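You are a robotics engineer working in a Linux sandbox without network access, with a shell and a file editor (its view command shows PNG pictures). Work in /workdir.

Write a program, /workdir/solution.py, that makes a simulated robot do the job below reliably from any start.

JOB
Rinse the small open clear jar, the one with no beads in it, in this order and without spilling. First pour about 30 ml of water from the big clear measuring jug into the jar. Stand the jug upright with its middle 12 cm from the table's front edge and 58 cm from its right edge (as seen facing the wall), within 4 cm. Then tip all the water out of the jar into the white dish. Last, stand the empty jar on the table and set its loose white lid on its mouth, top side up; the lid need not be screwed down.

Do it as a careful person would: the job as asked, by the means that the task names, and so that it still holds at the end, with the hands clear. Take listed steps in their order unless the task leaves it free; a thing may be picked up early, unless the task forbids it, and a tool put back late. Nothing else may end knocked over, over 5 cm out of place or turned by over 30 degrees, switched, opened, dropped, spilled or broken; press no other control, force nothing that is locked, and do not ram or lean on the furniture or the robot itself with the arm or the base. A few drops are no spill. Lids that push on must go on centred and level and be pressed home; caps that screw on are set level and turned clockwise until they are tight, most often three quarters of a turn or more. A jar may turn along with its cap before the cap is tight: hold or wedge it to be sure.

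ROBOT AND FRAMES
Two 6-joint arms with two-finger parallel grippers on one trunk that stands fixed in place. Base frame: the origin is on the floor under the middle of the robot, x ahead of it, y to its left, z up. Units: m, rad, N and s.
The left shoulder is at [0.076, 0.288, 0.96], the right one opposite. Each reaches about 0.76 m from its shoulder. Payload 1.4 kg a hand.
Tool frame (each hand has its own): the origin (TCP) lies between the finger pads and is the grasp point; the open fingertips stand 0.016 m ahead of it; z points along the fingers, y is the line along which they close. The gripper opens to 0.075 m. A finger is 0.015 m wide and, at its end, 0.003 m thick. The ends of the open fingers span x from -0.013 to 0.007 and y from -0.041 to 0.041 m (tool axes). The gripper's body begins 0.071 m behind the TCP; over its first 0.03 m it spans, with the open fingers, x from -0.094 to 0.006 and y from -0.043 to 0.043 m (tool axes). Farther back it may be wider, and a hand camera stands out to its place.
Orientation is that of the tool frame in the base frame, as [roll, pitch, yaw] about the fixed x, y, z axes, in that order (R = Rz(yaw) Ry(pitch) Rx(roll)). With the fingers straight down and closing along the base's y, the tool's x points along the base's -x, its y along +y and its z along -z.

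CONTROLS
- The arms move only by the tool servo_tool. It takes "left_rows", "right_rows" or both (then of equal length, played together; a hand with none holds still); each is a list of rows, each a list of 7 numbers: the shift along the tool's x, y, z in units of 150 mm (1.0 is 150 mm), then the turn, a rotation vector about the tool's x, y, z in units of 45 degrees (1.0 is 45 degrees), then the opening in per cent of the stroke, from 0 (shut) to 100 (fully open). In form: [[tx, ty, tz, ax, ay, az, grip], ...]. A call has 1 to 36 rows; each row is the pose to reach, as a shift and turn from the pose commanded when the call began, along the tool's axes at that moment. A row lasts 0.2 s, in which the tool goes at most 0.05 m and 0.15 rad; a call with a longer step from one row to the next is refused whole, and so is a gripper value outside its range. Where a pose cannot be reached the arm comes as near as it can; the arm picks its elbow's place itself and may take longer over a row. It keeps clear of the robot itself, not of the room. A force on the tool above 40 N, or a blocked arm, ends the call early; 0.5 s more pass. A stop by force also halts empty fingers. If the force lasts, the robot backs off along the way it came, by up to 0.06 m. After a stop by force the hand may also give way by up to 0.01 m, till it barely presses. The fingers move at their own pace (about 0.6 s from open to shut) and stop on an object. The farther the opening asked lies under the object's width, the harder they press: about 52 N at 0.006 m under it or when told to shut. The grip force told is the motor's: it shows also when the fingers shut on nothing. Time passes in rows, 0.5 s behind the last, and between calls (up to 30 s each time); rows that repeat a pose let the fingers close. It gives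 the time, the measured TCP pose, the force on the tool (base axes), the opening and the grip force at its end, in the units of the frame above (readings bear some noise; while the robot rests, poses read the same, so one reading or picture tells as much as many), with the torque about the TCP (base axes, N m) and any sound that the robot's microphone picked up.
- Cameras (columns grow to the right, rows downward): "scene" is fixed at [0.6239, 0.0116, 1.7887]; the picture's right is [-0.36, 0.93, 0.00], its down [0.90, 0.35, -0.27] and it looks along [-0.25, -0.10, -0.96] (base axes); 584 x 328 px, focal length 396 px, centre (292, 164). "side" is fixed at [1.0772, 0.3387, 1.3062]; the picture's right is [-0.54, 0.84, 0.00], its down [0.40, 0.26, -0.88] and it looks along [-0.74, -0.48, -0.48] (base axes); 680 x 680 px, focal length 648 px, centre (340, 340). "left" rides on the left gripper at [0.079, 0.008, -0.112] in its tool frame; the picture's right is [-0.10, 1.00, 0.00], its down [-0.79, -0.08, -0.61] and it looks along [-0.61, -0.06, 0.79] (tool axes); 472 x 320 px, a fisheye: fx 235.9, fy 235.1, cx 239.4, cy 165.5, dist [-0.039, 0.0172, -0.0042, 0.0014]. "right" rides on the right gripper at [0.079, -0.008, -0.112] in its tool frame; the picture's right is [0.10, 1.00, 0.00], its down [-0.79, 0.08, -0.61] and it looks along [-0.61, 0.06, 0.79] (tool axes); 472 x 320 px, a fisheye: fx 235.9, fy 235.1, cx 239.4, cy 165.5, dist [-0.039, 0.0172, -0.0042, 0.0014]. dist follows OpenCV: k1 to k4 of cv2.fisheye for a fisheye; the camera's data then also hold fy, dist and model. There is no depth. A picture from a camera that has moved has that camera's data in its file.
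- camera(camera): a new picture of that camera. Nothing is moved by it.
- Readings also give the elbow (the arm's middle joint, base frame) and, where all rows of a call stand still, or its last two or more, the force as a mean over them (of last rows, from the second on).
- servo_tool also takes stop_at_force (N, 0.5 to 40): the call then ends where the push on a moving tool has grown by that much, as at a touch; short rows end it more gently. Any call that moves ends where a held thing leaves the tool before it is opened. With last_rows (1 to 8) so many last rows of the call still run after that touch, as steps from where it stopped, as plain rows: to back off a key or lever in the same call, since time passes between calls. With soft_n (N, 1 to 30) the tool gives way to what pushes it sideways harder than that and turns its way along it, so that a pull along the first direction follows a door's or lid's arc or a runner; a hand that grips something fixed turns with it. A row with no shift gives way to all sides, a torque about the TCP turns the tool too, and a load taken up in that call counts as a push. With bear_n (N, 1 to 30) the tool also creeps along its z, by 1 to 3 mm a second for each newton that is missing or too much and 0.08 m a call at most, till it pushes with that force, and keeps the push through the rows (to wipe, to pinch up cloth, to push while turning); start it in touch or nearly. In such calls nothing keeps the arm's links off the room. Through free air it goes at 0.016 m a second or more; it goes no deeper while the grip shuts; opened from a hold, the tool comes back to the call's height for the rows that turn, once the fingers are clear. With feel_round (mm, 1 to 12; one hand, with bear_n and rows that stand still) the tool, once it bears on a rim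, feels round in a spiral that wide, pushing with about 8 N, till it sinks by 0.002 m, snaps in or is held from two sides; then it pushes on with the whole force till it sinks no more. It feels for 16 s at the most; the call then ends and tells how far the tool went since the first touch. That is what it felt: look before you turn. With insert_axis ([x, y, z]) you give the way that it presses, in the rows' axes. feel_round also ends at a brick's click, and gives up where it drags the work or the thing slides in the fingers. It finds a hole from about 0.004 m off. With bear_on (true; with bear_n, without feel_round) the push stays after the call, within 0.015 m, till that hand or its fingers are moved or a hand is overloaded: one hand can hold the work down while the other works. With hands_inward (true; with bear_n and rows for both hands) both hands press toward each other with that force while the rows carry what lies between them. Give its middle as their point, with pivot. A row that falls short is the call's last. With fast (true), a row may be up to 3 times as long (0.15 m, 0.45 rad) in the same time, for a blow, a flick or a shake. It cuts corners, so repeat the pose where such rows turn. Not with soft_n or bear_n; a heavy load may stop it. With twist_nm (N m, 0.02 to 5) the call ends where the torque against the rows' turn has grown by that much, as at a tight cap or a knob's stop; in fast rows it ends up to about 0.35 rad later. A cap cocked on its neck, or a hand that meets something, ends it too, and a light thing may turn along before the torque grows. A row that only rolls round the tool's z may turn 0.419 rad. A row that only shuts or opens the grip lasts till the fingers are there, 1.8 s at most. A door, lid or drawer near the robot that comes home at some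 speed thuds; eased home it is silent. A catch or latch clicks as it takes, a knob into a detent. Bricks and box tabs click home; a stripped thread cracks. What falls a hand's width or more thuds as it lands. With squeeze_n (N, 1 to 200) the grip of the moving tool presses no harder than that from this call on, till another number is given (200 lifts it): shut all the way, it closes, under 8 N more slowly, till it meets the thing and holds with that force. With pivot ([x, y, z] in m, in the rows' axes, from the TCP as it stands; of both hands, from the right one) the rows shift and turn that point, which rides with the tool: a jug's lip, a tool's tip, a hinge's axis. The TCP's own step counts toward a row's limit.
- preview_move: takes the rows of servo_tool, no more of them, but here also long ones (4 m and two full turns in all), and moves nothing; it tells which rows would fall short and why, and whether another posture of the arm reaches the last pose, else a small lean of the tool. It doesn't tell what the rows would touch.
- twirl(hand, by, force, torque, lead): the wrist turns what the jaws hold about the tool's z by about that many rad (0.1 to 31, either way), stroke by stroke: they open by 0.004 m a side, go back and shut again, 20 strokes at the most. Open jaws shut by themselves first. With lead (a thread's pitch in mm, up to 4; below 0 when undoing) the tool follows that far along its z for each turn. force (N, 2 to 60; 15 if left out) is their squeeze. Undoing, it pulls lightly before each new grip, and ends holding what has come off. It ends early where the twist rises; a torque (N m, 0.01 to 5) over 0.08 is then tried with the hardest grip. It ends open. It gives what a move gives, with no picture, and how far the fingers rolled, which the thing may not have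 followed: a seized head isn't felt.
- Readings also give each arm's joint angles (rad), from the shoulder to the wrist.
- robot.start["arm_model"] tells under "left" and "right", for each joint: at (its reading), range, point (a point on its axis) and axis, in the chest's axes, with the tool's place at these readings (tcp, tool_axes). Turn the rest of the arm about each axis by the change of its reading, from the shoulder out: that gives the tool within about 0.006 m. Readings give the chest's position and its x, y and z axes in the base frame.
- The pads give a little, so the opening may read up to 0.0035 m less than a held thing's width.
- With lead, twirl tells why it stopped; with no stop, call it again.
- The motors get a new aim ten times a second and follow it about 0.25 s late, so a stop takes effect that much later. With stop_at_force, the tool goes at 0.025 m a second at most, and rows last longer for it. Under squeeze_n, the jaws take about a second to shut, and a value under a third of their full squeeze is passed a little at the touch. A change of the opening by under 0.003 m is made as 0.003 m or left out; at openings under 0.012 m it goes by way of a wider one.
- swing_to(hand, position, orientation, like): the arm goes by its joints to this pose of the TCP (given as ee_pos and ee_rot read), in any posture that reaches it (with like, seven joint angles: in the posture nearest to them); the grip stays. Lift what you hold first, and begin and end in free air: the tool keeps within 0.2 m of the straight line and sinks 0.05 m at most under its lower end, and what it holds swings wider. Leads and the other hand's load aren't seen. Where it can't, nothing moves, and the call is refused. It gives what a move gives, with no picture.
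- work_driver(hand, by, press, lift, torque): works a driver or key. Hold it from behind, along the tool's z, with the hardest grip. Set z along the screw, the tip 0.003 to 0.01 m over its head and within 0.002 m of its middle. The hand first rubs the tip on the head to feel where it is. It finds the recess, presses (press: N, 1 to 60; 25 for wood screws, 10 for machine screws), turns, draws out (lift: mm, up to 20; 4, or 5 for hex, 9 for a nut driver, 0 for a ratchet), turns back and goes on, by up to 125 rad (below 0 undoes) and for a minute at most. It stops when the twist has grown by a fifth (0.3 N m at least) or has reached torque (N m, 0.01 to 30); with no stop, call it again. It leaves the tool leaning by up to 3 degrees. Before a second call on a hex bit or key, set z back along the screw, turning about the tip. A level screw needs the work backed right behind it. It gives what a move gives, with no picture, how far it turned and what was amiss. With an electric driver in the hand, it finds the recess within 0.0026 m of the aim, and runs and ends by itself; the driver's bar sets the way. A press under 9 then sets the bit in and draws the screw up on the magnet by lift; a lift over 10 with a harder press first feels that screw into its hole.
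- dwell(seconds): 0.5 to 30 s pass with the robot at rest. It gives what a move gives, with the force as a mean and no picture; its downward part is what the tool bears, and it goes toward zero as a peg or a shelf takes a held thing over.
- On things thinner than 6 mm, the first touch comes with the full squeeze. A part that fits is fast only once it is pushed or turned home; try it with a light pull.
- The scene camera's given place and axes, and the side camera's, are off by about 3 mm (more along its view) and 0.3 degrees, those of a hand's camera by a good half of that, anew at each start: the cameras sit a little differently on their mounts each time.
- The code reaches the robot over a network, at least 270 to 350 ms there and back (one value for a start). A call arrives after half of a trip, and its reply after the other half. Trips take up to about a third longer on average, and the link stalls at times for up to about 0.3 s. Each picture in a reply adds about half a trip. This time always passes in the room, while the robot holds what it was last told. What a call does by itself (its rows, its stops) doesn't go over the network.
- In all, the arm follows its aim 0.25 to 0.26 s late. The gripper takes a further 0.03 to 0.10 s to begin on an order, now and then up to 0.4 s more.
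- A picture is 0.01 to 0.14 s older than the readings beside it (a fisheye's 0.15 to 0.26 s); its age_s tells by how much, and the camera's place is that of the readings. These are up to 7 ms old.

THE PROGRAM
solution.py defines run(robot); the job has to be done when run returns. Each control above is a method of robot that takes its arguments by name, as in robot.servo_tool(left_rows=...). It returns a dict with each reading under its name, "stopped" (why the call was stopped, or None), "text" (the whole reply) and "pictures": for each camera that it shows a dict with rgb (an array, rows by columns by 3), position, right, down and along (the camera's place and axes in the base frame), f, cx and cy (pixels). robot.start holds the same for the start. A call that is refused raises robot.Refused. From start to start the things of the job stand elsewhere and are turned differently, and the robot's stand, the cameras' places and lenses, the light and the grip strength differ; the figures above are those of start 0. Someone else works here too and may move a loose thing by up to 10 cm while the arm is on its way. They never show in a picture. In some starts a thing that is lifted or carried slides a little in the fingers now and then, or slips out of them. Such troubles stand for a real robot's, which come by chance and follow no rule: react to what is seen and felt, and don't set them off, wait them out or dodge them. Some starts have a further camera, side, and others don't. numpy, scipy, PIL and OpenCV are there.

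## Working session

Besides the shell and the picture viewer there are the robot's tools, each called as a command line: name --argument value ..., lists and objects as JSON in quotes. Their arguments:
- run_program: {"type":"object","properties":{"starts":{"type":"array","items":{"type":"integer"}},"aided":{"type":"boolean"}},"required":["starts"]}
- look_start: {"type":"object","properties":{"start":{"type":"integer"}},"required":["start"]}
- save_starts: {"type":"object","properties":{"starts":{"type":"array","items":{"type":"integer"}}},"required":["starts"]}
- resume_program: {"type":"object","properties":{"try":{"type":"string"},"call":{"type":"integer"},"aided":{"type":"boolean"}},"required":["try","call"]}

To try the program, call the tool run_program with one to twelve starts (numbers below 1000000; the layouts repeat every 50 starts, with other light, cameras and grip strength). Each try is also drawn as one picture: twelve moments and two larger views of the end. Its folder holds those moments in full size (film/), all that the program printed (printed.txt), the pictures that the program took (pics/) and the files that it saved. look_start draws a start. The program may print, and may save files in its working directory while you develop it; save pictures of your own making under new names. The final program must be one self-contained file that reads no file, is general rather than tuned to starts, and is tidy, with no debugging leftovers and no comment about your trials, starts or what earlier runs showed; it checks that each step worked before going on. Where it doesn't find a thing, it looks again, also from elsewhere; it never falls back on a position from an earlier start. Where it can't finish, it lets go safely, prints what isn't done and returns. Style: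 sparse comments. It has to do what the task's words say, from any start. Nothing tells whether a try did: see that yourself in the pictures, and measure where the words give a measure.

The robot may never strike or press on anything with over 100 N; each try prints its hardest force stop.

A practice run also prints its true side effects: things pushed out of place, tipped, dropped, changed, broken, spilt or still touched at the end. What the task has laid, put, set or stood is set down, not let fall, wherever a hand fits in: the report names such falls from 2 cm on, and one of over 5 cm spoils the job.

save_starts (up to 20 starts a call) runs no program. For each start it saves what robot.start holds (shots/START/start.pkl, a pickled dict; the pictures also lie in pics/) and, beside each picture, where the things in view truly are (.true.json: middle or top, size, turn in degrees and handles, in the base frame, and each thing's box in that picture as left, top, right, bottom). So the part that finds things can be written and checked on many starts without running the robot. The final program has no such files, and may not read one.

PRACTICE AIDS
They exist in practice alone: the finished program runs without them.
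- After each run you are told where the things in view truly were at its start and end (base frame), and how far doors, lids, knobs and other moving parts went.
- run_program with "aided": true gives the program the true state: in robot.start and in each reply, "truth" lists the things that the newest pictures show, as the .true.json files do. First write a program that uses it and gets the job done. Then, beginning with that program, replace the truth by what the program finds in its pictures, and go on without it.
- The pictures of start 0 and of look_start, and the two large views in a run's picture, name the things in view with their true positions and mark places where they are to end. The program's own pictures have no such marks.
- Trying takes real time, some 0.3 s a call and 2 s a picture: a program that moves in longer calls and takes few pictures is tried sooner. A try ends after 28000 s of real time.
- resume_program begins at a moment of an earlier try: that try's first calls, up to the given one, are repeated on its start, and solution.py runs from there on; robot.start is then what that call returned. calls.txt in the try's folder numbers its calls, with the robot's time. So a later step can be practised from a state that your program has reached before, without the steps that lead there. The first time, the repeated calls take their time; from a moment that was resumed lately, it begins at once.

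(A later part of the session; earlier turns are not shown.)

run_program --starts '[210,238,214,223]' --aided true

```text
start 210: the program ran to its end; ended at 573 s after 252 calls; force stops 0; side effects: none; picture: runs/048_start210/film.png
truly, at the start (base frame, m): water jug middle [0.547, -0.223, 0.832], turned -49.0 degrees; spare bead jar middle [0.591, 0.091, 0.789], turned -119.0 degrees; work table top [0.75, 0.1, 0.76], turned -90.0 degrees; sorting dish middle [0.503, 0.348, 0.772], turned 33.0 degrees; jar lid middle [0.45, 0.2, 0.766], turned -90.0 degrees; sponge middle [0.68, -0.43, 0.776]; brass bangle middle [0.72, -0.32, 0.762], turned -90.0 degrees; steel bangle middle [0.75, -0.235, 0.762], turned -90.0 degrees; round-nose pliers handle middle [0.632, -0.005, 0.766], turned to -0.0 degrees (shut 0.0, open 15.0); round-nose pliers middle [0.657, -0.001, 0.766], turned -90.0 degrees
truly, at the end (base frame, m): water jug middle [0.463, -0.064, 0.832], turned -131.0 degrees; spare bead jar middle [0.521, 0.063, 0.789], turned -125.0 degrees; work table top [0.75, 0.1, 0.76], turned -90.0 degrees; sorting dish middle [0.503, 0.348, 0.772], turned 33.0 degrees; jar lid middle [0.45, 0.2, 0.766], turned -90.0 degrees
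truly, parts that move: round-nose pliers handle turns from 0 (shut) to 15 (open) degrees: -0 at the start, -0 to -0 on the way, -0 at the end; bead drop turns from -125 (shut) to 125 (open) degrees: -101.1 at the start, -101.1 to -101.1 on the way, -101.1 at the end; cleaner lid turns from 0 (shut) to 100 (open) degrees: -0 at the start, -0 to -0 on the way, -0 at the end
About 30 ml are in the jar.
estimate 29.6
While emptying the jar into the dish: the jar cannot be tipped over the dish.
estimate 29.6
While emptying the jar into the dish: the jar cannot be tipped over the dish.
estimate 29.6
While emptying the jar into the dish: the jar cannot be tipped over the dish.
estimate 29.6
While emptying the jar into the dish: the jar cannot be tipped over the dish.
estimate 29.6
While emptying the jar into the dish: the jar cannot be tipped over the dish.
estimate 29.6
While emptying the jar into the dish: the jar cannot be tipped over the dish.
estimate 29.6
While emptying the jar into the dish: the jar cannot be tipped over the dish.
estimate 29.6
While emptying the jar into the dish: the jar cannot be tipped over the dish.
Not done: emptying the jar into the dish; setting the lid on the jar; checking that the jug is still at its place.

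start 238: the program ran to its end; ended at 877 s after 316 calls; force stops 0; side effects: spilled 27 ml or g; something was spilt; picture: runs/048_start238/film.png
truly, at the start (base frame, m): water jug middle [0.63, -0.282, 0.832], turned 105.0 degrees; spare bead jar middle [0.447, 0.004, 0.789], turned -112.0 degrees; work table top [0.8, 0.0, 0.76], turned -90.0 degrees; sorting dish middle [0.523, 0.252, 0.772], turned 36.0 degrees; jar lid middle [0.5, 0.1, 0.766], turned -90.0 degrees
truly, at the end (base frame, m): water jug middle [0.512, -0.169, 0.832], turned -111.0 degrees; spare bead jar middle [0.492, 0.006, 0.789], turned -19.0 degrees; work table top [0.8, 0.0, 0.76], turned -90.0 degrees; sorting dish middle [0.523, 0.252, 0.772], turned 36.0 degrees; jar lid middle [0.5, 0.1, 0.766], turned -90.0 degrees
truly, parts that move: round-nose pliers handle turns from 0 (shut) to 15 (open) degrees: -0 at the start, -0 to -0 on the way, -0 at the end; flat-nose pliers handle turns from 0 (shut) to 24 (open) degrees: -0 at the start, -0 to -0 on the way, -0 at the end; kitchen scale tare button slides from 0 (shut) to 2 (open) mm: -0 at the start, -0 to -0 on the way, -0 at the end
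About 28 ml are in the jar.
estimate 28.1
While emptying the jar into the dish: there is still water in the jar.
estimate 28.1
While emptying the jar into the dish: there is still water in the jar.
estimate 28.1
While emptying the jar into the dish: there is still water in the jar.
estimate 28.1
While emptying the jar into the dish: there is still water in the jar.
estimate 28.1
While emptying the jar into the dish: there is still water in the jar.
estimate 28.1
While emptying the jar into the dish: there is still water in the jar.
estimate 28.1
While emptying the jar into the dish: there is still water in the jar.
estimate 28.1
While emptying the jar into the dish: there is still water in the jar.
Not done: emptying the jar into the dish; setting the lid on the jar; checking that the jug is still at its place.

start 214: the program ran to its end; ended at 277 s after 133 calls; force stops 0; side effects: spilled 30 ml or g; something was spilt; picture: runs/048_start214/film.png
truly, at the start (base frame, m): water jug middle [0.565, -0.204, 0.832], turned 172.0 degrees; spare bead jar middle [0.347, 0.074, 0.789], turned 65.0 degrees; work table top [0.7, 0.05, 0.76], turned -90.0 degrees; sorting dish middle [0.48, 0.241, 0.772], turned -104.0 degrees; jar lid middle [0.4, 0.15, 0.766], turned -90.0 degrees; brass bangle middle [0.67, -0.37, 0.762], turned -90.0 degrees; sponge middle [0.63, -0.48, 0.776]; steel bangle middle [0.7, -0.285, 0.762], turned -90.0 degrees; round-nose pliers handle middle [0.582, -0.055, 0.766], turned to -0.0 degrees (shut 0.0, open 15.0); round-nose pliers middle [0.607, -0.051, 0.766], turned -90.0 degrees; gift box lid middle [0.82, -0.31, 0.781], turned -90.0 degrees; gift box middle [0.82, -0.31, 0.773], turned -90.0 degrees
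truly, at the end (base frame, m): water jug middle [0.415, -0.117, 0.832], turned -109.0 degrees; spare bead jar middle [0.373, 0.063, 0.789], turned -5.0 degrees; work table top [0.7, 0.05, 0.76], turned -90.0 degrees; sorting dish middle [0.48, 0.241, 0.772], turned -104.0 degrees; jar lid middle [0.4, 0.15, 0.766], turned -90.0 degrees; round-nose pliers handle middle [0.582, -0.055, 0.766], turned to -0.0 degrees (shut 0.0, open 15.0); round-nose pliers middle [0.607, -0.051, 0.766], turned -90.0 degrees; ear hook middle [0.655, 0.126, 0.761], turned -29.0 degrees; ear hook middle [0.642, 0.205, 0.761], turned -35.0 degrees; ear hook middle [0.67, 0.095, 0.761], turned -92.0 degrees; bead link middle [0.672, 0.113, 0.763], turned 66.0 degrees; head pin middle [0.618, 0.264, 0.761], turned 160.0 degrees; head pin middle [0.622, 0.264, 0.761], turned 164.0 degrees; head pin middle [0.626, 0.263, 0.761], turned 169.0 degrees; head pin middle [0.631, 0.264, 0.761], turned 174.0 degrees; head pin middle [0.635, 0.266, 0.761], turned 178.0 degrees
truly, parts that move: round-nose pliers handle turns from 0 (shut) to 15 (open) degrees: -0 at the start, -0 to -0 on the way, -0 at the end; cleaner time key slides from 0 (shut) to 2 (open) mm: -0 at the start, -0 to -0 on the way, -0 at the end; cleaner start key slides from 0 (shut) to 2 (open) mm: -0 at the start, -0 to -0 on the way, -0 at the end; cleaner lid turns from 0 (shut) to 100 (open) degrees: -0 at the start, -0 to -0 on the way, -0 at the end; bead drop turns from -125 (shut) to 125 (open) degrees: -101.1 at the start, -101.1 to -101.1 on the way, -101.1 at the end; flat-nose pliers handle turns from 0 (shut) to 24 (open) degrees: -0 at the start, -0 to -0 on the way, -0 at the end; kitchen scale tare button slides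 from 0 (shut) to 2 (open) mm: -0 at the start, -0 to -0 on the way, -0 at the end
About 29 ml are in the jar.
estimate 28.7
Done.

start 223: the program ran to its end; ended at 322 s after 153 calls; force stops 0; side effects: spilled 27 ml or g; something was spilt; picture: runs/048_start223/film.png
truly, at the start (base frame, m): water jug middle [0.481, -0.237, 0.832], turned -113.0 degrees; spare bead jar middle [0.402, 0.045, 0.789], turned 117.0 degrees; work table top [0.75, 0.05, 0.76], turned -90.0 degrees; sorting dish middle [0.479, 0.282, 0.772], turned 64.0 degrees; jar lid middle [0.45, 0.15, 0.766], turned -90.0 degrees
truly, at the end (base frame, m): water jug middle [0.463, -0.118, 0.832], turned -102.0 degrees; spare bead jar middle [0.54, 0.159, 0.789], turned -150.0 degrees; work table top [0.75, 0.05, 0.76], turned -90.0 degrees; sorting dish middle [0.479, 0.282, 0.772], turned 64.0 degrees; jar lid middle [0.45, 0.15, 0.766], turned -90.0 degrees; bead link middle [0.722, 0.113, 0.763], turned 66.0 degrees; round-nose pliers handle middle [0.632, -0.055, 0.766], turned to -0.0 degrees (shut 0.0, open 15.0); round-nose pliers middle [0.657, -0.052, 0.766], turned -90.0 degrees; bead drop middle [0.781, 0.075, 0.763], turned to -101.1 degrees (shut -125.0, open 125.0); bead earring middle [0.782, 0.061, 0.761], turned -117.0 degrees; sorting dish middle [0.68, 0.38, 0.772], turned -90.0 degrees; flat-nose pliers handle middle [0.834, 0.025, 0.764], turned to -0.0 degrees (shut 0.0, open 24.0); flat-nose pliers middle [0.839, -0.014, 0.765], turned -90.0 degrees; heart charm middle [0.86, -0.041, 0.77], turned -172.0 degrees; bead tub lid middle [0.901, 0.192, 0.764], turned -90.0 degrees; heart charm middle [0.853, -0.072, 0.77], turned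 25.0 degrees
truly, parts that move: round-nose pliers handle turns from 0 (shut) to 15 (open) degrees: -0 at the start, -0 to -0 on the way, -0 at the end; cleaner time key slides from 0 (shut) to 2 (open) mm: -0 at the start, -0 to -0 on the way, -0 at the end; bead drop turns from -125 (shut) to 125 (open) degrees: -101.1 at the start, -101.1 to -101.1 on the way, -101.1 at the end; bead drop turns from -125 (shut) to 125 (open) degrees: -101.1 at the start, -101.1 to -101.1 on the way, -101.1 at the end; bead drop turns from -125 (shut) to 144 (open) degrees: 135.7 at the start, 135.7 to 135.7 on the way, 135.7 at the end; flat-nose pliers handle turns from 0 (shut) to 24 (open) degrees: -0 at the start, -0 to -0 on the way, -0 at the end; kitchen scale tare button slides from 0 (shut) to 2 (open) mm: -0 at the start, -0 to -0 on the way, -0 at the end
About 27 ml are in the jar.
estimate 26.8
Done.
```

```bash
cd /workdir && cat parts/h_job.py
```

```text
# --------------------------------------------------------------------- job

WANTED_ML, LEAST_ML = 30.0, 24.0
JUG_FROM_FRONT, JUG_FROM_RIGHT = 0.12, 0.58
TRIES = 8

# The least ratings at which a thing counts as seen, by the fixed camera and by a hand's.
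FOUND = {"jar": (0.2, 0.3), "lid": (0.5, 0.42), "dish": (0.2, 0.3), "jug": (0.45, 0.37)}


def least(name, view):
    return FOUND[name][view.dist is not None]


def mirrored(arm, x, y, z, yaw, lean):
    side = 1 if arm.side == "left" else -1
    return pose([x, side * y, z], aim(side * yaw * RAD, lean * RAD))


class Job:
    def __init__(self, robot):
        self.robot, self.table = robot, Table()
        self.arms = self.left, self.right = Arm(robot, "left"), Arm(robot, "right")
        self.planner = Planner(self.arms, self.table)
        self.things, self.grips = self.table.things, {}
        self.overview, self.jug_measured, self.level = None, False, USUAL_LEVEL
        self.misses, self.failures = dict.fromkeys(FOUND, 0), 0
        self.scene_shift, self.seen_table_z = np.zeros(3), TABLE_Z
        self.poured, self.jar_dry, self.dish_used, self.capped = 0.0, True, False, False

    # Looking

    def facing(self, arm, point):
        """The bearing along which to look at a point or reach for it; each new attempt comes from another side."""
        return bearing(point - BASES[arm.side]) + (0, 0.4, -0.4)[self.failures % 3]

    def see(self, arm=None):
        camera = arm.side if arm else "scene"
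        view = View(self.robot.camera(camera=camera)["pictures"][camera], arm, self.dish_used)
        if not arm:
            view.at = shifted(view.at, self.scene_shift)
        for other in self.arms:
            if other is not arm:
                centres, radii = other.balls(other.q, load=LOADS[None])
                view.mask_balls(centres, radii + 0.005)
        return view

    def look(self, arm, *viewpoint):
        arm.opening = 0.0
        self.planner.go(arm, self.planner.viewpoint(arm, *viewpoint))
        return self.see(arm)

    def park(self, arm):
        arm.opening, rest = 0.0, mirrored(arm, 0.2, 0.5, 1.0, 52, 11)
        if norm(place(arm.target) - place(rest)) > 0.01:
            self.planner.go(arm, rest)

    def prepare(self):
        for arm in self.arms:
            arm.opening, views = 0.0, []
            if arm.target[2, 3] < 0.95:
                arm.move(pose([*place(arm.target)[:2], 0.96], aim(0, 20 * RAD)))
            for stop in ((0.45, 0.28, 0.99, 45, 25), (0.33, 0.3, 0.99, -20, 10), (0.2, 0.5, 1.0, 52, 11)):
                self.planner.go(arm, mirrored(arm, *stop))
                views.append(self.see(arm))
            arm.calibrate(wrist_skew(views))
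        for view in views:
            view.at = self.right.pose_at(view.q) @ view.mount
        views.append(self.see())
        front = table_edge(views, vec(0.6, -0.5, TABLE_Z), Y, -X)
        right = front and table_edge(views, vec(0.62 - front, -0.45, TABLE_Z), 0.4 * X, -Y)
        if right is None:
            raise Trouble("the table's edges were not found")
        self.table.front, self.table.right = 0.6 - front, -0.45 - right
        self.survey(views[-1])

    def survey(self, view):
        """Finds the things from above, each near its last place; what has not moved keeps its finer place."""
        self.overview = view
        if self.capped:
            seat, score = locate("lid", view, spots(place(self.things["jar"]) + UP * LID_SEAT, 0.018, 0.003))
            self.capped = score > least("lid", view)
            if self.capped:
                return
        for name in FOUND:
            feet = self.table.spots(0.003)
            if name in self.things:
                feet = feet[np.argsort(norm(feet - place(self.things[name])))[:5000]]
            foot, score = locate(name, view, feet)
            if score < least(name, view) or self.misses[name] > 1:
                self.things.pop(name, None)
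                self.misses[name] = 0
            elif name not in self.things or apart(self.things[name], pose(foot)) > 0.02:
                self.note(name, view, foot)
        self.table.map_clutter(view)

    def note(self, name, view, foot):
        self.things[name] = pose(foot)
        if name == "jug":
            self.things[name], self.jug_measured = measure_jug([view], [foot])[0], False

    def find(self, name):
        """A thing's pose; where the fixed camera has missed it, the hands look over the table."""
        for y in (0.25, 0.0, -0.25):
            if name not in self.things:
                arm, middle = self.right if y < 0 else self.left, vec(self.table.front + 0.17, y, TABLE_Z)
                view, feet = self.look(arm, middle, 0.38, (-0.7, 0, 0.7), 0, 65 * RAD), self.table.spots(0.003)
                foot, score = locate(name, view, feet[np.abs(feet[:, 1] - y) < 0.22])
                if score > least(name, view) + 0.08:
                    self.note(name, view, foot)
                self.park(arm)
        if name not in self.things:
            raise Trouble("the %s was not found" % name)
        return self.things[name]

    def confirm(self, name, view, faint=False):
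        """Updates a thing's place from a close view; true if it stands where it was thought to."""
        thought = place(self.things[name])
        foot, score = locate(name, view, spots(thought, 0.024, 0.003))
        elsewhere, rival = locate(name, view, spots(thought, 0.12, 0.003))
        if rival > max(score + 0.04, least(name, view)) + 0.08:
            foot = elsewhere
        elif score < least(name, view) * (0.75 if faint else 1):
            self.misses[name] += 1
            raise Trouble("the %s is not where it was" % name)
        self.things[name], self.misses[name] = pose(foot, axes(self.things[name])), 0
        return norm((foot - thought)[:2]) < 0.022

    def look_down_at(self, name, arm):
        middle = place(self.things[name]) + 0.03 * UP
        return self.confirm(name, self.look(arm, middle, 0.24, (-0.29, 0.0, 0.95), self.facing(arm, middle), 70 * RAD))

    def look_across_jar(self, view, way):
        """A low view along `way` corrects the jar's place, all but its distance, which it tells badly."""
        foot = place(self.things["jar"])
        if not self.confirm("jar", view, faint=True):
            raise Trouble("the jar has been moved")
        ring = place(self.things["jar"]) + UP * JAR_RING_Z
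        self.things["jar"] = shifted(self.things["jar"], view.onto_plane(ring, foot, heading(way)))

    def look_at_jug(self, likely_yaw=None):
        arm, views, feet = self.right, [], []
        for side in (1, -1):
            middle = place(self.things["jug"]) + 0.08 * UP
            azimuth = self.facing(arm, middle) + side * 50 * RAD
            views.append(self.look(arm, middle, 0.27, (-0.38, 0.42 * side, 0.82), azimuth, 52 * RAD))
            if not self.confirm("jug", views[-1]):
                raise Trouble("the jug has been moved")
            feet.append(place(self.things["jug"]))
        if likely_yaw is None:
            foot, score = locate("jug", self.overview, spots(feet[0], 0.024, 0.003))
            if score > least("jug", self.overview):
                views, feet = views + [self.overview], feet + [foot]
        self.things["jug"], self.level = measure_jug(views, feet, likely_yaw)
        self.jug_measured = True

    def check_unmoved(self, name, view):
        """The hand may hide the thing, so only finding it elsewhere counts."""
        view.clear = cv2.erode(view.clear, np.ones((7, 7)))
        here, around = (locate(name, view, spots(place(self.things[name]), reach, 0.003))[1] for reach in (0.015, 0.12))
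        if around > max(least(name, view), here + 0.2):
            raise Trouble("the %s has been moved" % name)

    # Picking up and setting down

    def easiest(self, arm, grip, thing):
        tools = thing @ grip.poses
        twist = np.abs(wrap(bearing(tools[:, :3, 2]) - self.facing(arm, place(thing))))
        ease = grip.ease(self.planner, arm, tools)
        best = np.argmax(ease.clip(None, 0.8) - 0.15 * twist)
        return grip.poses[best], ease[best]

    def reach_for(self, arm, grip, grasp=None):
        """Brings the open hand round the thing, having seen just before that it is there."""
        name, arm.opening = grip.thing, grip.opening
        for _ in range(3):
            chosen = self.easiest(arm, grip, self.things[name])[0] if grasp is None else grasp
            self.planner.go(arm, grip.before(self.things[name] @ chosen))
            if name == "jug":
                self.check_unmoved(name, self.see())
            elif grip is JAR_TO_TIP:
                self.look_across_jar(self.see(arm), bearing(arm.target[:3, 2]))
            elif not self.confirm(name, self.see(arm)):
                continue
            self.grips[arm] = grip
            return arm.move(self.things[name] @ chosen, 0.05)
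        raise Trouble("the %s does not stay in place" % name)

    def lift(self, arm, grip):
        name = grip.thing
        self.jug_measured &= name != "jug"
        arm.grip(0.0, squeeze_n=grip.squeeze)
        if not grip.widths[0] < arm.width < grip.widths[1]:
            self.let_go(arm)
            raise Trouble("the fingers missed the %s" % name)
        held = inv(arm.tool) @ self.things.pop(name)
        if grip is BY_HANDLE:
            held = inv(pose(place(inv(held)) * [1, 0, 1], axes(grip.poses[0])))
        elif grip is not BY_RIM:
            held[1, 3] = 0.0
        arm.holds, arm.held, arm.held_width = name, held, arm.width
        if name == "jug":
            arm.bear(JUG_WEIGHT)
        arm.rise(CARRY_HEIGHT, 0.04, learn=0)
        if name == "jug":
            arm.weigh()

    def let_go(self, arm):
        arm.holds = None
        arm.grip(self.grips[arm].opening)
        arm.move(self.grips.pop(arm).before(arm.target), 0.06)

    def slid(self, arm):
        return max(0, turn_of(axes(BY_HANDLE.poses[0] @ arm.held))[1]) if self.grips[arm] is BY_HANDLE else 0

    def landing(self, arm, stands):
        """The tool's poses for setting down; a jug whose handle has slid in the fingers lands on its toe."""
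        return stands @ pose(JUG_TOE, about(Y, self.slid(arm))) @ pose(-JUG_TOE) @ inv(arm.held)

    def set_down(self, arm, where):
        name, end = arm.holds, self.landing(arm, where)
        self.planner.go(arm, shifted(end, UP * CARRY_HEIGHT))
        arm.move(shifted(end, UP * (0 if arm.weight else -0.003)), 0.03, learn=0)
        if arm.weight:
            arm.bear(0.0)
        if self.grips[arm] is BY_HANDLE:
            arm.grip(0.0, squeeze_n=10)
            arm.move(pose(place(where @ inv(arm.held)), axes(end)), 0.02, learn=0)
        self.things[name] = where
        self.let_go(arm)

    def best_stand(self, arm, feet, worth, turn_cost=0.1):
        """Of these places, in any turn, the one where the held thing is best set down."""
        index, yaw = combinations(np.arange(len(feet)), np.arange(-180, 180, 10) * RAD)
        stands = pose(feet[index], about(UP, yaw))
        tools, grip = self.landing(arm, stands), self.grips[arm]
        leaving = self.planner.ease(arm, grip.before(tools), (), grip.opening, LOADS[None])
        ease = np.minimum(self.planner.ease(arm, tools), leaving)
        turned = np.abs(wrap(bearing(tools[:, :3, 1]) - bearing(arm.target[:3, 1])))
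        return stands[np.argmax(2 * ease.clip(None, 0.6) + worth[index] - turn_cost * turned)]

    def put_aside(self, arm):
        feet, now = self.table.spots(0.02), place(arm.target @ arm.held)
        spare = self.table.room(feet) - POSTS[arm.holds][2]
        worth = (spare / 0.02).clip(None, 1) * 2 - 4 * norm((feet - now)[:, :2])
        top = np.argsort(-worth)[:60]
        self.set_down(arm, self.best_stand(arm, feet[top], worth[top]))

    def recover(self):
        for arm in self.arms:
            if arm.holds:
                self.put_aside(arm)
            elif arm in self.grips:
                self.let_go(arm)
            self.park(arm)
        self.survey(self.see())

    # Filling the jar

    @property
    def jug_goal(self):
        return vec(self.table.front + JUG_FROM_FRONT, self.table.right + JUG_FROM_RIGHT, TABLE_Z)

    def handle_ease(self, jugs):
        return BY_HANDLE.ease(self.planner, self.right, jugs @ BY_HANDLE.poses[0], WHOLE_JUG)

    def turn_jug(self):
        """Takes the jug by its rim and stands it so that its handle is easier to take."""
        arm, jug = self.right, self.things["jug"]
        feet = spots(place(jug), 0.12, 0.03)
        feet = feet[(self.table.room(feet, WHOLE_JUG) > 0.066) & (norm(feet - self.jug_goal) > 0.06)]
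        feet = np.concatenate([feet, place(jug)[None]])
        index, by = combinations(np.arange(len(feet)), np.arange(-165, 166, 15) * RAD)
        share = np.linspace(0, 1, 5)[:, None]
        ways = pose(place(jug) + share[..., None] * (feet[index] - place(jug)), about(UP, yaw_of(jug) + share * by))
        askew = np.abs(wrap(yaw_of(ways[-1]) - bearing(feet[index] - BASES["right"])))
        handy = self.handle_ease(ways[-1] @ pose(rot=about(UP, np.array([[-6], [6]]) * RAD))).min(0)
        worth = 2 * handy.clip(0, 0.7) - 0.5 * askew - 3 * norm(feet[index] - place(jug)) - 0.1 * np.abs(by)
        options = []
        for grasp in BY_RIM.poses[BY_RIM.ease(self.planner, arm, jug @ BY_RIM.poses) > 0.1]:
            lifted = shifted(ways @ grasp, UP * CARRY_HEIGHT)
            carry = self.planner.ease(arm, lifted, WHOLE_JUG, 0.01, load_balls("jug", inv(grasp)))
            ease = np.minimum(carry.min(0), BY_RIM.ease(self.planner, arm, ways[[0, -1]] @ grasp).min(0))
            score = worth + ease.clip(None, 0.6) + 30 * (ease - 0.15).clip(None, 0)
            options.append((score.max(), grasp, ways[-1, np.argmax(score)]))
        if not options:
            raise Trouble("the jug is out of reach")
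        _, grasp, stand = max(options, key=lambda option: option[0])
        self.reach_for(arm, BY_RIM, grasp)
        self.lift(arm, BY_RIM)
        self.set_down(arm, stand)
        self.look_at_jug(yaw_of(stand))

    def plan_pouring(self, feet):
        """How well the jar could be filled at these places and then be taken, and which way the spout should point."""
        onset, held = brimming_tilt(self.level), inv(BY_HANDLE.poses[0])
        askew, load = np.arange(0, 51, 10)[:, None] * RAD, load_balls("jug", held)
        ways = bearing(feet - BASES["right"]) + askew
        jugs = pouring(feet, ways, np.array([FIRST_TILT, onset / 2, onset, onset + 6 * RAD])[:, None, None], onset)
        pour = self.planner.ease(self.right, jugs @ inv(held), WHOLE_JUG + ("jar", "left"), 0.02, load).min(0)
        pour = np.minimum(pour, (place(jugs[0])[..., 0] - self.table.front) / 0.04) - 0.25 * askew
        grasps = pose(feet)[:, None] @ JAR_TO_TIP.poses[::2]
        take = JAR_TO_TIP.ease(self.planner, self.left, grasps, WHOLE_JUG + ("right",)).max(1)
        best = np.argmax(pour, 0), np.arange(len(feet))
< truncated lines 308-339 >
...gs["jug"][None])[0] > 0.25:
                return self.park(self.right)
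            self.turn_jug()
        raise Trouble("the jug's handle is out of reach")

    def watch_jar(self, way):
        """Brings the left camera to where it sees the jar and the coming jug from the side."""
        arm, grasp, onset = self.left, BY_HANDLE.poses[0], brimming_tilt(self.level)
        from_above = place(self.things["jar"])
        stayed, foot = self.look_down_at("jar", arm), place(self.things["jar"])
        if not stayed:
            # A small difference may also lie in the cameras.
            self.scene_shift += 0.4 * (foot - from_above) * (norm(foot - from_above) < 0.035)
            raise Trouble("the jar has been moved")
        coming = np.array([self.things["jug"], *pouring(foot, way, np.linspace(FIRST_TILT, onset, 3), onset)]) @ grasp
        postures = self.right.solve(np.array([BY_HANDLE.before(coming[0]), *coming]))
        taken = self.right.balls(postures, BY_HANDLE.opening, load_balls("jug", inv(grasp)))
        view = self.look(arm, foot + UP * JAR_RING_Z, 0.24, (-0.29, -0.14, 0.95), way - 85 * RAD, 24 * RAD, taken)
        self.look_across_jar(view, way + np.pi / 2)
        self.scene_shift += place(self.things["jar"]) - from_above

    def aim_sideways(self, most):
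        """Corrects the jug's place in the right hand by where its water is seen from above."""
        arm = self.right
        arm.held = arm.held @ pose(Y * np.clip(water_aside(self.see(), arm.tool @ arm.held, self.level), -most, most))

    def watch_jug(self):
        """Corrects the jug's pose in the right hand by what the left hand sees."""
        arm, view = self.right, self.see(self.left)
        thought = arm.tool @ arm.held
        seen, score = fit_held_jug(view, thought, place(inv(arm.held)))
        if score < 0.33:
            raise Trouble("the jug was not seen beside the jar")
        arm.held = inv(arm.tool) @ shifted(seen, view.onto_plane(apply(seen, JUG_LIP), place(thought), thought[:3, 1]))
        if inv(arm.held)[2, 3] - BY_HANDLE.poses[0, 2, 3] > 0.015 or self.slid(arm) > 22 * RAD:
            raise Trouble("the jug has slid too far in the fingers")
        if locate("jar", view, spots(place(self.things["jar"]), 0.006, 0.002))[1] < 0.85 * least("jar", view):
            raise Trouble("the jar has been moved")
        return view

    def dose(self, tool, tilt, view):
        """Tilts the jug on in small steps, but only while the water in the jar stays in sight; gives the last tilt."""
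        arm, limit = self.right, tilt + 12 * RAD
        foot = refine(rate_ring, view, place(self.things["jar"]), (1.0,), 0.003)[0]
        dry, self.jar_dry = view if self.jar_dry else None, False
        seen = [self.poured, water_in_jar(view, foot, dry)]
        for _ in range(3):
            rise = 0.0
            for _ in range(60):
                if not self.poured - 6 < seen[-1] < WANTED_ML - 2.5 - 1.3 * rise or tilt > limit:
                    break
                tilt += 0.05 * RAD * max(0, (9 if seen[-1] < 5 else 6) - rise)
                arm.follow([arm.solve(tool(tilt))], learn=0.15 * (seen[-1] == 0))
                seen.append(water_in_jar(self.see(self.left), foot, dry))
                self.poured, rise = max(self.poured, np.median(seen[-3:])), max(0, seen[-1] - seen[-2])
                limit = tilt + 3.5 * RAD if rise > 1 else limit
            arm.follow(arm.solve(tool(tilt - np.array([3, 5]) * RAD)), learn=0)
            self.robot.dwell(seconds=1.5)
            seen.append(water_in_jar(self.see(self.left), foot, dry))
            if seen[-1] <= self.poured - 6:
                break
            self.poured = seen[-1]
            if self.poured > WANTED_ML - 4 or tilt > limit:
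                break
            tilt -= 1.0 * RAD
            arm.move(tool(tilt), 0.02, apply(arm.held, JUG_LIP), learn=0)
        return tilt

    def pour(self, way):
        arm, onset = self.right, brimming_tilt(self.level)
        jar = place(self.things["jar"])

        def tool(tilt):
            return pouring(jar, way, tilt, onset) @ inv(arm.held)

        self.planner.go(arm, tool(FIRST_TILT))
        tilt = FIRST_TILT
        for end in (FIRST_TILT, 0.55 * onset, onset - 10 * RAD, onset - 4 * RAD):
            arm.run(arm.solve(tool(np.linspace(tilt, end, 8)[1:])), 0.06, learn=0.5)
            tilt, view = end, self.watch_jug()
            self.aim_sideways(0.015 if tilt < 0.6 * onset else 0.005)
        tilt = self.dose(tool, tilt, view)
        back = shifted(tool(np.linspace(tilt - 6 * RAD, 0.55 * onset, 9)), np.outer(np.linspace(0, 0.007, 9), UP))
        arm.run(arm.solve(back), 0.06)
        if self.poured < LEAST_ML:
            raise Trouble("too little water was seen in the jar")

    def fill(self):
        if self.poured >= LEAST_ML:
            return
        self.arrange()
        if not self.confirm("jar", self.see()):
            raise Trouble("the jar has been moved")
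        way = self.plan_pouring(place(self.things["jar"])[None])[1][0]
        self.watch_jar(way)
        self.reach_for(self.right, BY_HANDLE)
        self.lift(self.right, BY_HANDLE)
        self.pour(way)
        print("About %.0f ml are in the jar." % self.poured)

    def stand_jug(self):
        arm = self.right
        self.park(self.left)
        if not arm.holds:
            self.find("jug")
            self.look_at_jug()
            if apart(self.things["jug"], pose(self.jug_goal)) < 0.024:
                return self.park(arm)
            grip = BY_HANDLE if self.handle_ease(self.things["jug"][None])[0] > 0.25 else BY_RIM
            self.reach_for(arm, grip)
            self.lift(arm, grip)
        feet = spots(self.jug_goal, 0.016, 0.008)
        stand = self.best_stand(arm, feet, -40 * norm(feet - self.jug_goal))
        self.set_down(arm, stand @ pose(0.006 * X))
        self.park(arm)
        self.confirm("jug", self.see())
        if apart(self.things["jug"], pose(self.jug_goal)) > 0.028:
            raise Trouble("the jug does not stand at its place")

    def check_jug(self):
        view = self.see()
        foot, score = locate("jug", view, spots(self.jug_goal, 0.03, 0.003))
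        if self.failures or score < least("jug", view) or apart(pose(foot), pose(self.jug_goal)) > 0.03:
            self.stand_jug()

    # Emptying and closing the jar

    def plan_tipping(self):
        """The tool's poses as a function of the jar's tilt, in degrees."""
        arm, dish = self.left, place(self.things["dish"])
        _, spin, drift, rise = choices = np.array(combinations(
            np.arange(-180, 180, 10) * RAD, np.arange(-45, 46, 15) * RAD, (-0.2, 0, 0.2), (0.008, 0.018, 0.028)))
        tilts = np.array([30, 50, 70, 90, 105, 118])[:, None] * RAD
        held = arm.held @ pose(rot=about(UP, bearing(inv(arm.held)[:3, 2])))
        tools = tipping(dish, *choices, tilts) @ inv(held)
        over_table = self.planner.ease(arm, shifted(tools, -0.018 * UP), ("dish",))
        ease = np.minimum(over_table, self.planner.ease(arm, tools, load=LOADS[None]) + 0.2).min(0)
        turned = np.abs(wrap(bearing(tools[0, :, :3, 1]) - bearing(arm.target[:3, 1])))
        best = np.argmax(ease.clip(None, 0.8) - 0.25 * np.abs(spin) - 0.3 * np.abs(drift) - 5 * rise - 0.05 * turned)
        if ease[best] < 0:
            raise Trouble("the jar cannot be tipped over the dish")
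        return lambda tilt: tipping(place(self.things["dish"]), *choices[:, best], np.asarray(tilt) * RAD) @ inv(held)

    def beside_dish(self, tool):
        """An upright pose near where the tipping begins that leaves the dish in the fixed camera's sight."""
        arm, upright, dish = self.left, tool(0.01), place(self.things["dish"])
        side, turned = combinations(np.arange(-90, 91, 15) * RAD, np.arange(-60, 61, 15) * RAD)
        feet = dish - 0.088 * heading(bearing(upright[:3, 2]) + turned + side) + CARRY_HEIGHT * UP
        tools = pose(feet, about(UP, turned) @ axes(upright @ arm.held)) @ inv(arm.held)
        centres, radii = arm.balls(arm.solve(tools))
        sight = unit(place(self.overview.at) - dish)
        in_sight = (norm(np.cross(centres - dish, sight)) - radii).min(-1).clip(None, 0.045)
        cost = apart(tools, arm.target) + 2 * apart(tools, tool(33)) + 0.1 * np.abs(turned) + 0.1 * np.abs(side)
        return tools[np.argmax(2 * self.planner.ease(arm, tools).clip(None, 0.6) + 15 * in_sight - cost)]

    def stand_jar(self):
        """Stands the jar where its lid is easily brought to it."""
        arm, feet, lid = self.left, self.table.spots(0.02), place(self.find("lid"))
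        room = self.table.room(feet)
        feet, room = feet[room > 0.04], room[room > 0.04]
        capping = BY_SKIRT.ease(self.planner, arm, pose(feet + UP * LID_SEAT)[:, None] @ BY_SKIRT.poses[::3]).max(1)
        worth = 2 * capping.clip(None, 0.8) + 20 * room.clip(0, 0.065) - 3 * norm(feet - lid)
        top = np.argsort(-worth)[:30]
        self.set_down(arm, self.best_stand(arm, feet[top], worth[top]))
        self.things["jar"] = pose(place(self.things["jar"]))

    def empty(self):
        arm = self.left
        for name in ("dish", "lid", "jar"):
            self.find(name)
        for name in ("dish", "jar"):
            self.look_down_at(name, arm)
        self.reach_for(arm, JAR_TO_TIP)
        self.lift(arm, JAR_TO_TIP)
        for _ in range(3):
            tool, dish = self.plan_tipping(), self.things["dish"]
            self.planner.go(arm, self.beside_dish(tool))
            self.confirm("dish", self.see())
            if apart(dish, self.things["dish"]) < 0.012:
                self.things["dish"] = dish
                break
        else:
            raise Trouble("the dish does not stay in place")
        self.planner.go(arm, tool(33))
        self.dish_used = True
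        # Tipped slowly, the water would cling to the jar's wall and run off beside the dish.
        arm.follow(arm.solve(tool(np.r_[35, 39, np.arange(45, 108, 7.6), 112, 116, 118])), learn=0)
        self.robot.dwell(seconds=3)
        arm.run(arm.solve(tool(np.linspace(118, 30, 20))), 0.14)
        self.stand_jar()
        view = self.see(arm)
        self.confirm("jar", view, faint=True)
        if 11 < water_in_jar(view, place(self.things["jar"])) < 45:
            raise Trouble("there is still water in the jar")

    def lid_seen(self, view, thought, shift, tilt):
        lid, score = fit(rate_lid_edges, view, thought, np.array([shift] * 3 + [tilt, tilt, 0]), (3.0, 2.0, 1.0))
        if score < 0.3:
            raise Trouble("the lid is not where it was")
        return lid

    def take_lid(self):
        arm = self.left
        self.reach_for(arm, BY_SKIRT)
        self.things["lid"] = self.lid_seen(self.see(arm), self.things["lid"], 0.004, 0.005)
        self.seen_table_z = self.things["lid"][2, 3]
        self.lift(arm, BY_SKIRT)

    def hover_lid(self):
        """Brings the lid over the jar, and measures both in one picture."""
        arm = self.left
        above = self.best_stand(arm, place(self.things["jar"])[None] + UP * (JAR_HEIGHT + 0.02), np.zeros(1), 0.3)
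        self.planner.go(arm, above @ inv(arm.held))
        view = self.see(arm)
        arm.held = inv(arm.tool) @ self.lid_seen(view, arm.tool @ arm.held, 0.003, 0.04)
        view.mask_balls(apply(arm.tool, arm.load[:, :3]), arm.load[:, 3])
        self.confirm("jar", view, faint=True)
        return apart(self.things["jar"], arm.tool @ arm.held) < 0.008

    def hook_lid(self):
        """Tilted, the lid's low edge is laid against the jar's neck, which centres it; then it is let down level."""
        arm = self.left
        mouth = pose(place(self.things["jar"]) + UP * JAR_HEIGHT, about(UP, bearing(arm.target[:3, 2])))
        turned = pose(rot=about(UP, yaw_of(arm.target @ arm.held) - yaw_of(mouth)))
        ways = np.array([mouth @ hooking(side) @ turned @ inv(arm.held) for side in (1, -1)])
        for tool in ways[np.argmax(self.planner.ease(arm, ways, ("jar",)).min(1).clip(None, 0.5))]:
            arm.move(tool, 0.02, place(arm.held), learn=0)
        # Opened only a little at first, the fingers keep the lid from sliding off while it settles.
        arm.holds, self.capped = None, True
        arm.grip(arm.width + 0.005)
        self.let_go(arm)

    def centre_lid(self):
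        """Lid and jar are equally wide, so a light pinch on both brings a lid that hangs on the rim into line."""
        arm, jar, last = self.left, self.things["jar"], np.zeros(3)
        seat, tools = shifted(jar, UP * LID_SEAT), jar @ JAR_AND_LID.poses
        for pinches in range(4):
            view = self.see(arm)
            lid = self.lid_seen(view, seat, 0.005, 0.1)
            if likeness("lid", view, place(lid)[None])[0] < 0.35:
                raise Trouble("the lid was not seen on the jar")
            leaning, proud = lid[:3, 2] * [1, 1, 0], lid[2, 3] - LID_SEAT - (jar[2, 3] + self.seen_table_z) / 2
            if max(norm(leaning) / 0.07, proud / 0.004) < 1 + 0.15 * (pinches + self.failures):
                return
            closing = tools[:, :3, 1]
            worth = 5 * np.abs(closing @ leaning) - 0.6 * np.abs(closing @ last) + 0.1 * closing @ arm.target[:3, 1]
            tool = tools[np.argmax(3 * JAR_AND_LID.ease(self.planner, arm, tools).clip(None, 0.6) + worth)]
            self.planner.go(arm, JAR_AND_LID.before(tool))
            self.grips[arm], last = JAR_AND_LID, tool[:3, 1]
            arm.move(tool, 0.05)
            arm.grip(0.0, squeeze_n=JAR_AND_LID.squeeze)
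            self.let_go(arm)
        raise Trouble("the lid does not lie level")

    def cap(self):
        arm, jar = self.left, self.find("jar")
        if self.capped:
            arm.opening = JAR_AND_LID.opening
            self.planner.go(arm, JAR_AND_LID.before(jar @ self.easiest(arm, JAR_AND_LID, jar)[0]))
        else:
            self.find("lid")
            self.take_lid()
            if not any(self.hover_lid() for _ in range(4)):
                raise Trouble("the jar does not stay in place")
            self.hook_lid()
        self.centre_lid()
        self.park(arm)


def run(robot):
    job = Job(robot)
    steps = [(job.prepare, "finding the table"),
             (job.fill, "pouring 30 ml into the jar"),
             (job.stand_jug, "standing the jug at its place"),
             (job.empty, "emptying the jar into the dish"),
             (job.cap, "setting the lid on the jar"),
             (job.check_jug, "checking that the jug is still at its place")]
    while steps and job.failures <= TRIES + 1:
        try:
            if job.failures:
                job.recover()
            if job.failures >= TRIES:
                break
            steps[0][0]()
            steps, job.failures = steps[1:], 0
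        except (Trouble, robot.Refused) as trouble:
            print("While %s: %s." % (steps[0][1], trouble))
            job.failures += 1
    print("Not done: %s." % "; ".join(what for _, what in steps) if steps else "Done.")
```

```bash
cd /workdir && cat dev/mk.sh && cat dev/sub.py && ls; ls -d tries/* 2>/dev/null | tail -5
```

```text
#!/bin/bash
cd /workdir
python3 - "$@" <<'P'
import glob,sys
src='\n\n\n'.join(open(f).read().strip('\n') for f in sorted(glob.glob('parts/*.py')))+'\n'
for a in sys.argv[1:]: src+=open('dev/%s.py'%a).read()
compile(src,'s','exec'); open('solution.py','w').write(src); print(len(src.split('\n')),'lines')
P
def sub(p,*pairs):
    p='/workdir/'+p; s=open(p).read()
    for a,b in zip(pairs[::2],pairs[1::2]):
        assert s.count(a)==1,(p,a,s.count(a)); s=s.replace(a,b)
    open(p,'w').write(s)
def between(p,a,b,new):
    p='/workdir/'+p; s=open(p).read(); i=s.index(a); j=s.index(b,i) if b else len(s)
    open(p,'w').write(s[:i]+new+s[j:])
dev
old
parts
pics
runs
shots
solution.py
start0
```

```bash
cd /workdir && sed -n 300,345p parts/h_job.py; ls runs | tail -5; ls runs/048*; cat dev/spill.py; cat dev/common.py | head -60
```

```text
        ways = bearing(feet - BASES["right"]) + askew
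        jugs = pouring(feet, ways, np.array([FIRST_TILT, onset / 2, onset, onset + 6 * RAD])[:, None, None], onset)
        pour = self.planner.ease(self.right, jugs @ inv(held), WHOLE_JUG + ("jar", "left"), 0.02, load).min(0)
        pour = np.minimum(pour, (place(jugs[0])[..., 0] - self.table.front) / 0.04) - 0.25 * askew
        grasps = pose(feet)[:, None] @ JAR_TO_TIP.poses[::2]
        take = JAR_TO_TIP.ease(self.planner, self.left, grasps, WHOLE_JUG + ("right",)).max(1)
        best = np.argmax(pour, 0), np.arange(len(feet))
        off_goal, off_edge = norm((feet - self.jug_goal)[:, :2]) - 0.09, feet[:, 0] - self.table.front - 0.035
        return np.min([pour[best], take, off_goal / 0.03, off_edge / 0.04], 0), ways[best]

    def move_jar(self):
        """Stands the jar where it is easier to fill, if there is need and such a place."""
        foot, feet = place(self.things["jar"]), self.table.spots(0.015)
        now = self.plan_pouring(foot[None])[0][0]
        if now > 0.4:
            return
        feet = feet[(self.table.room(feet, ("jar",)) > 0.042) & (norm(feet - BASES["right"]) < 0.65)]
        ease = self.plan_pouring(feet)[0]
        worth = 3 * ease.clip(None, 0.8) + 12 * self.table.room(feet, ("jar",)).clip(0, 0.07) - 2 * norm(feet - foot)
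        top = np.argsort(-worth)[:30]
        if ease[top[0]] < now + 0.15:
            return
        arm = max(self.arms, key=lambda a: min(0.3, self.easiest(a, JAR_TO_MOVE, self.things["jar"])[1]))
        self.reach_for(arm, JAR_TO_MOVE)
        self.lift(arm, JAR_TO_MOVE)
        self.set_down(arm, self.best_stand(arm, feet[top], worth[top]))
        self.things["jar"] = pose(place(self.things["jar"]))
        self.park(arm)

    def arrange(self):
        """Stands the jar and the jug so that the jug can be taken by its handle and poured."""
        for name in FOUND:
            self.find(name)
        if not self.jug_measured:
            self.look_at_jug()
            self.park(self.right)
        self.move_jar()
        for _ in range(4):
            if self.handle_ease(self.things["jug"][None])[0] > 0.25:
                return self.park(self.right)
            self.turn_jug()
        raise Trouble("the jug's handle is out of reach")

    def watch_jar(self, way):
        """Brings the left camera to where it sees the jar and the coming jug from the side."""
        arm, grasp, onset = self.left, BY_HANDLE.poses[0], brimming_tilt(self.level)
047_start144
048_start210
048_start214
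048_start223
048_start238
runs/048_start210:
calls.txt
film
film.png
pics
printed.txt
solution.py

runs/048_start214:
calls.txt
film
film.png
pics
printed.txt
solution.py

runs/048_start223:
calls.txt
film
film.png
pics
printed.txt
solution.py

runs/048_start238:
calls.txt
film
film.png
pics
printed.txt
solution.py

_FOOT=[]; _tipping=tipping; _empty=Job.empty
def tipping(dish,*a): return _tipping(_FOOT[0],*a)
def _e(s):
    _FOOT.append(place(s.things['jar']).copy()); print('estimate %.1f'%s.poured); _empty(s)
Job.empty=_e; Job.cap=Job.check_jug=lambda s:None
import pickle,json,glob,os,sys
for f in sorted(glob.glob('/workdir/parts/*.py')): exec(compile(open(f).read(),f,'exec'))
np.set_printoptions(legacy='1.25')
np.set_printoptions(precision=4,suppress=True,linewidth=180)
STARTS=sorted(int(x) for x in os.listdir('/workdir/shots') if os.path.exists(f'/workdir/shots/{x}/start.pkl'))
def standing(x,y,yaw=0.0): return pose(vec(x,y,TABLE_Z),about(UP,yaw))
def load(s):
    d=pickle.load(open(f'/workdir/shots/{s}/start.pkl','rb')); T={}
    for f in glob.glob(f'/workdir/shots/{s}/pics/*.true.json'):
        for t in json.load(open(f))['things']:
            if t['name']=='sorting dish': T.setdefault('dishes',[]).append(t)
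            else: T[t['name']]=t
    tb=np.array(T['work table']['top'][:2])
    T['sorting dish']=[t for t in T['dishes'] if min(np.linalg.norm(np.array(t['centre'][:2])-tb-o) for o in ([-.07,.33],[.01,.42]))>0.01][0]
    return d,T
def big(rgb,k): return cv2.resize(np.ascontiguousarray(rgb[:,:,::-1]),None,fx=k,fy=k,interpolation=cv2.INTER_CUBIC)
def dots(im,uv,k,col=(0,0,255),r=1,off=(0,0)):
    for u,v in np.asarray(uv).reshape(-1,2):
        if abs(u)<5000 and abs(v)<5000: cv2.circle(im,(int(round(((u-off[0]+0.5)*k-0.5)*8)),int(round(((v-off[1]+0.5)*k-0.5)*8))),int(r*8),col,-1,cv2.LINE_AA,3)
def grid(ims,nc,f='/workdir/dev/m.png'):
    H=max(i.shape[0] for i in ims); W=max(i.shape[1] for i in ims)
    ims=[cv2.copyMakeBorder(i if i.ndim==3 else cv2.cvtColor(i,cv2.COLOR_GRAY2BGR),0,H-i.shape[0],0,W-i.shape[1],0) for i in ims]
    while len(ims)%nc: ims.append(ims[0]*0)
    cv2.imwrite(f,np.vstack([np.hstack(ims[i:i+nc]) for i in range(0,len(ims),nc)]))
def label(im,t): cv2.putText(im,str(t),(4,16),0,0.5,(0,255,255),1); return im
def runlog(n): return pickle.load(open(glob.glob(f'/workdir/runs/{int(n):03d}_*')[0]+'/log.pkl','rb'))
def runlog(n,s='*'): return pickle.load(open(glob.glob(f'/workdir/runs/{int(n):03d}_start{s}')[0]+'/log.pkl','rb'))
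def tool_of(r,side): return pose(r[side+'_ee_pos'],Rotation.from_euler('xyz',r[side+'_ee_rot']).as_matrix())
def tr(r,name,L=None):
    c=[t for t in r.get('truth',[]) if t['name']==name]
    if name=='sorting dish':
        tb=[t for t in (L[0][2] if L else r)['truth'] if t['name']=='work table'][0]['top'][:2]
        c=[t for t in c if min(np.linalg.norm(np.array(t['centre'][:2])-tb-o) for o in ([-.07,.33],[.01,.42]))>0.01]
    return c[0] if c else None
def moves(L,side):
    C=tool_of(L[0][2],side); q=joints(side,C); out=[]
    for i,(n,kw,r,nt) in enumerate(L):
        if n!='servo_tool': continue
        rows=kw.get(side+'_rows'); qn=joints(side,tool_of(r,side))
        if rows:
            path=[joints(side,C@pose(np.array(w[:3])*0.15,turn(np.array(w[3:6])*np.pi/4))) for w in rows]
            w=rows[-1]; C=C@pose(np.array(w[:3])*0.15,turn(np.array(w[3:6])*np.pi/4))
            out.append((i,np.array(path),q,qn))
        q=qn
    return out

def ring(radius,z,n=36): a=np.arange(n)*2*np.pi/n; return vec(radius*np.cos(a),radius*np.sin(a),z)
class Fake:
    def __init__(s,st): s.start=st
def arm_of(r,side,skew=None):
    A=Arm(Fake(r),side)
    if skew is not None: A.calibrate(skew)
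    return A
def views(L,cam,skew=None):
    out=[]; last=L[0][2]
    for i,(n,kw,r,nt) in enumerate(L):
        if 'left_ee_pos' in r: last=r
        if cam in r.get('pictures',{}): out.append((i,View(r['pictures'][cam],arm_of(last,cam,skew) if cam in('left','right') else None),r))
    return out
```

```bash
cd /workdir && grep -n "def water_in_jar" -A45 parts/e_see.py
```

```text
249:def water_in_jar(view, foot, dry=None):
250-    """Millilitres in the jar, from the height of its dark teal surface; `dry` is the same view without water."""
251-    def read(seen, points):
252-        light, blue, red, _ = seen.read(seen.project(foot + points), 1.2)
253-        return light, blue - red
254-
255-    def tint(points):
256-        light, teal = read(view, points) if dry is None else np.subtract(read(view, points), read(dry, points))
257-        return teal if dry is None else teal - 0.2 * light
258-
259-    toward, around = place(view.at) - foot, circle(0.045, 0.0)
260-    u, z = np.meshgrid(np.arange(-0.018, 0.0185, 0.001), np.arange(-0.03, 0.05, 0.0005), indexing="ij")
261-    grid = u[..., None] * heading(bearing(toward) + np.pi / 2) + z[..., None] * UP
262-    light = read(view, around)[0]
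263-    signal = tint(grid) - np.median(tint(around)[light > np.percentile(light, 75) - 0.4])
264-    slant = np.sqrt(JAR_BORE ** 2 - u * u) * (toward[2] - z) / norm(toward[:2])
265-    # The ring hides the water behind it, and so does the label where it is on the near wall.
266-    wall, teal = z + 1.1 * slant - LABEL_Z, read(dry or view, grid)[1]
267-    contrast = np.average(teal, 1, np.abs(wall) < 0.006) - np.average(teal, 1, np.abs(wall + 0.016) < 0.004)
268-    bare = (cv2.erode(blur(contrast[:, None], 1.5), np.ones((7, 1))) / 0.02 + 1).clip(0, 1)
269-    shown = np.where(np.abs(wall) < 0.0095, 0.5 * bare, 1) * (np.abs(z + slant - JAR_RING_Z) > 0.003)
270-    depths = np.arange(0, 0.04, 0.00025)
271-    within = np.abs(z - JAR_FLOOR - depths[:, None, None]) < slant
272-    wet = (signal / max(0.05, np.percentile(signal[within.any(0)], 94)) - 0.55).clip(-0.4 * shown, 0.4)
273-    votes = (within * wet).sum((1, 2)) / within.sum((1, 2))
274-    return JAR_ML_PER_M * depths[np.argmax(votes)] * (votes.max() > 0.05)
```

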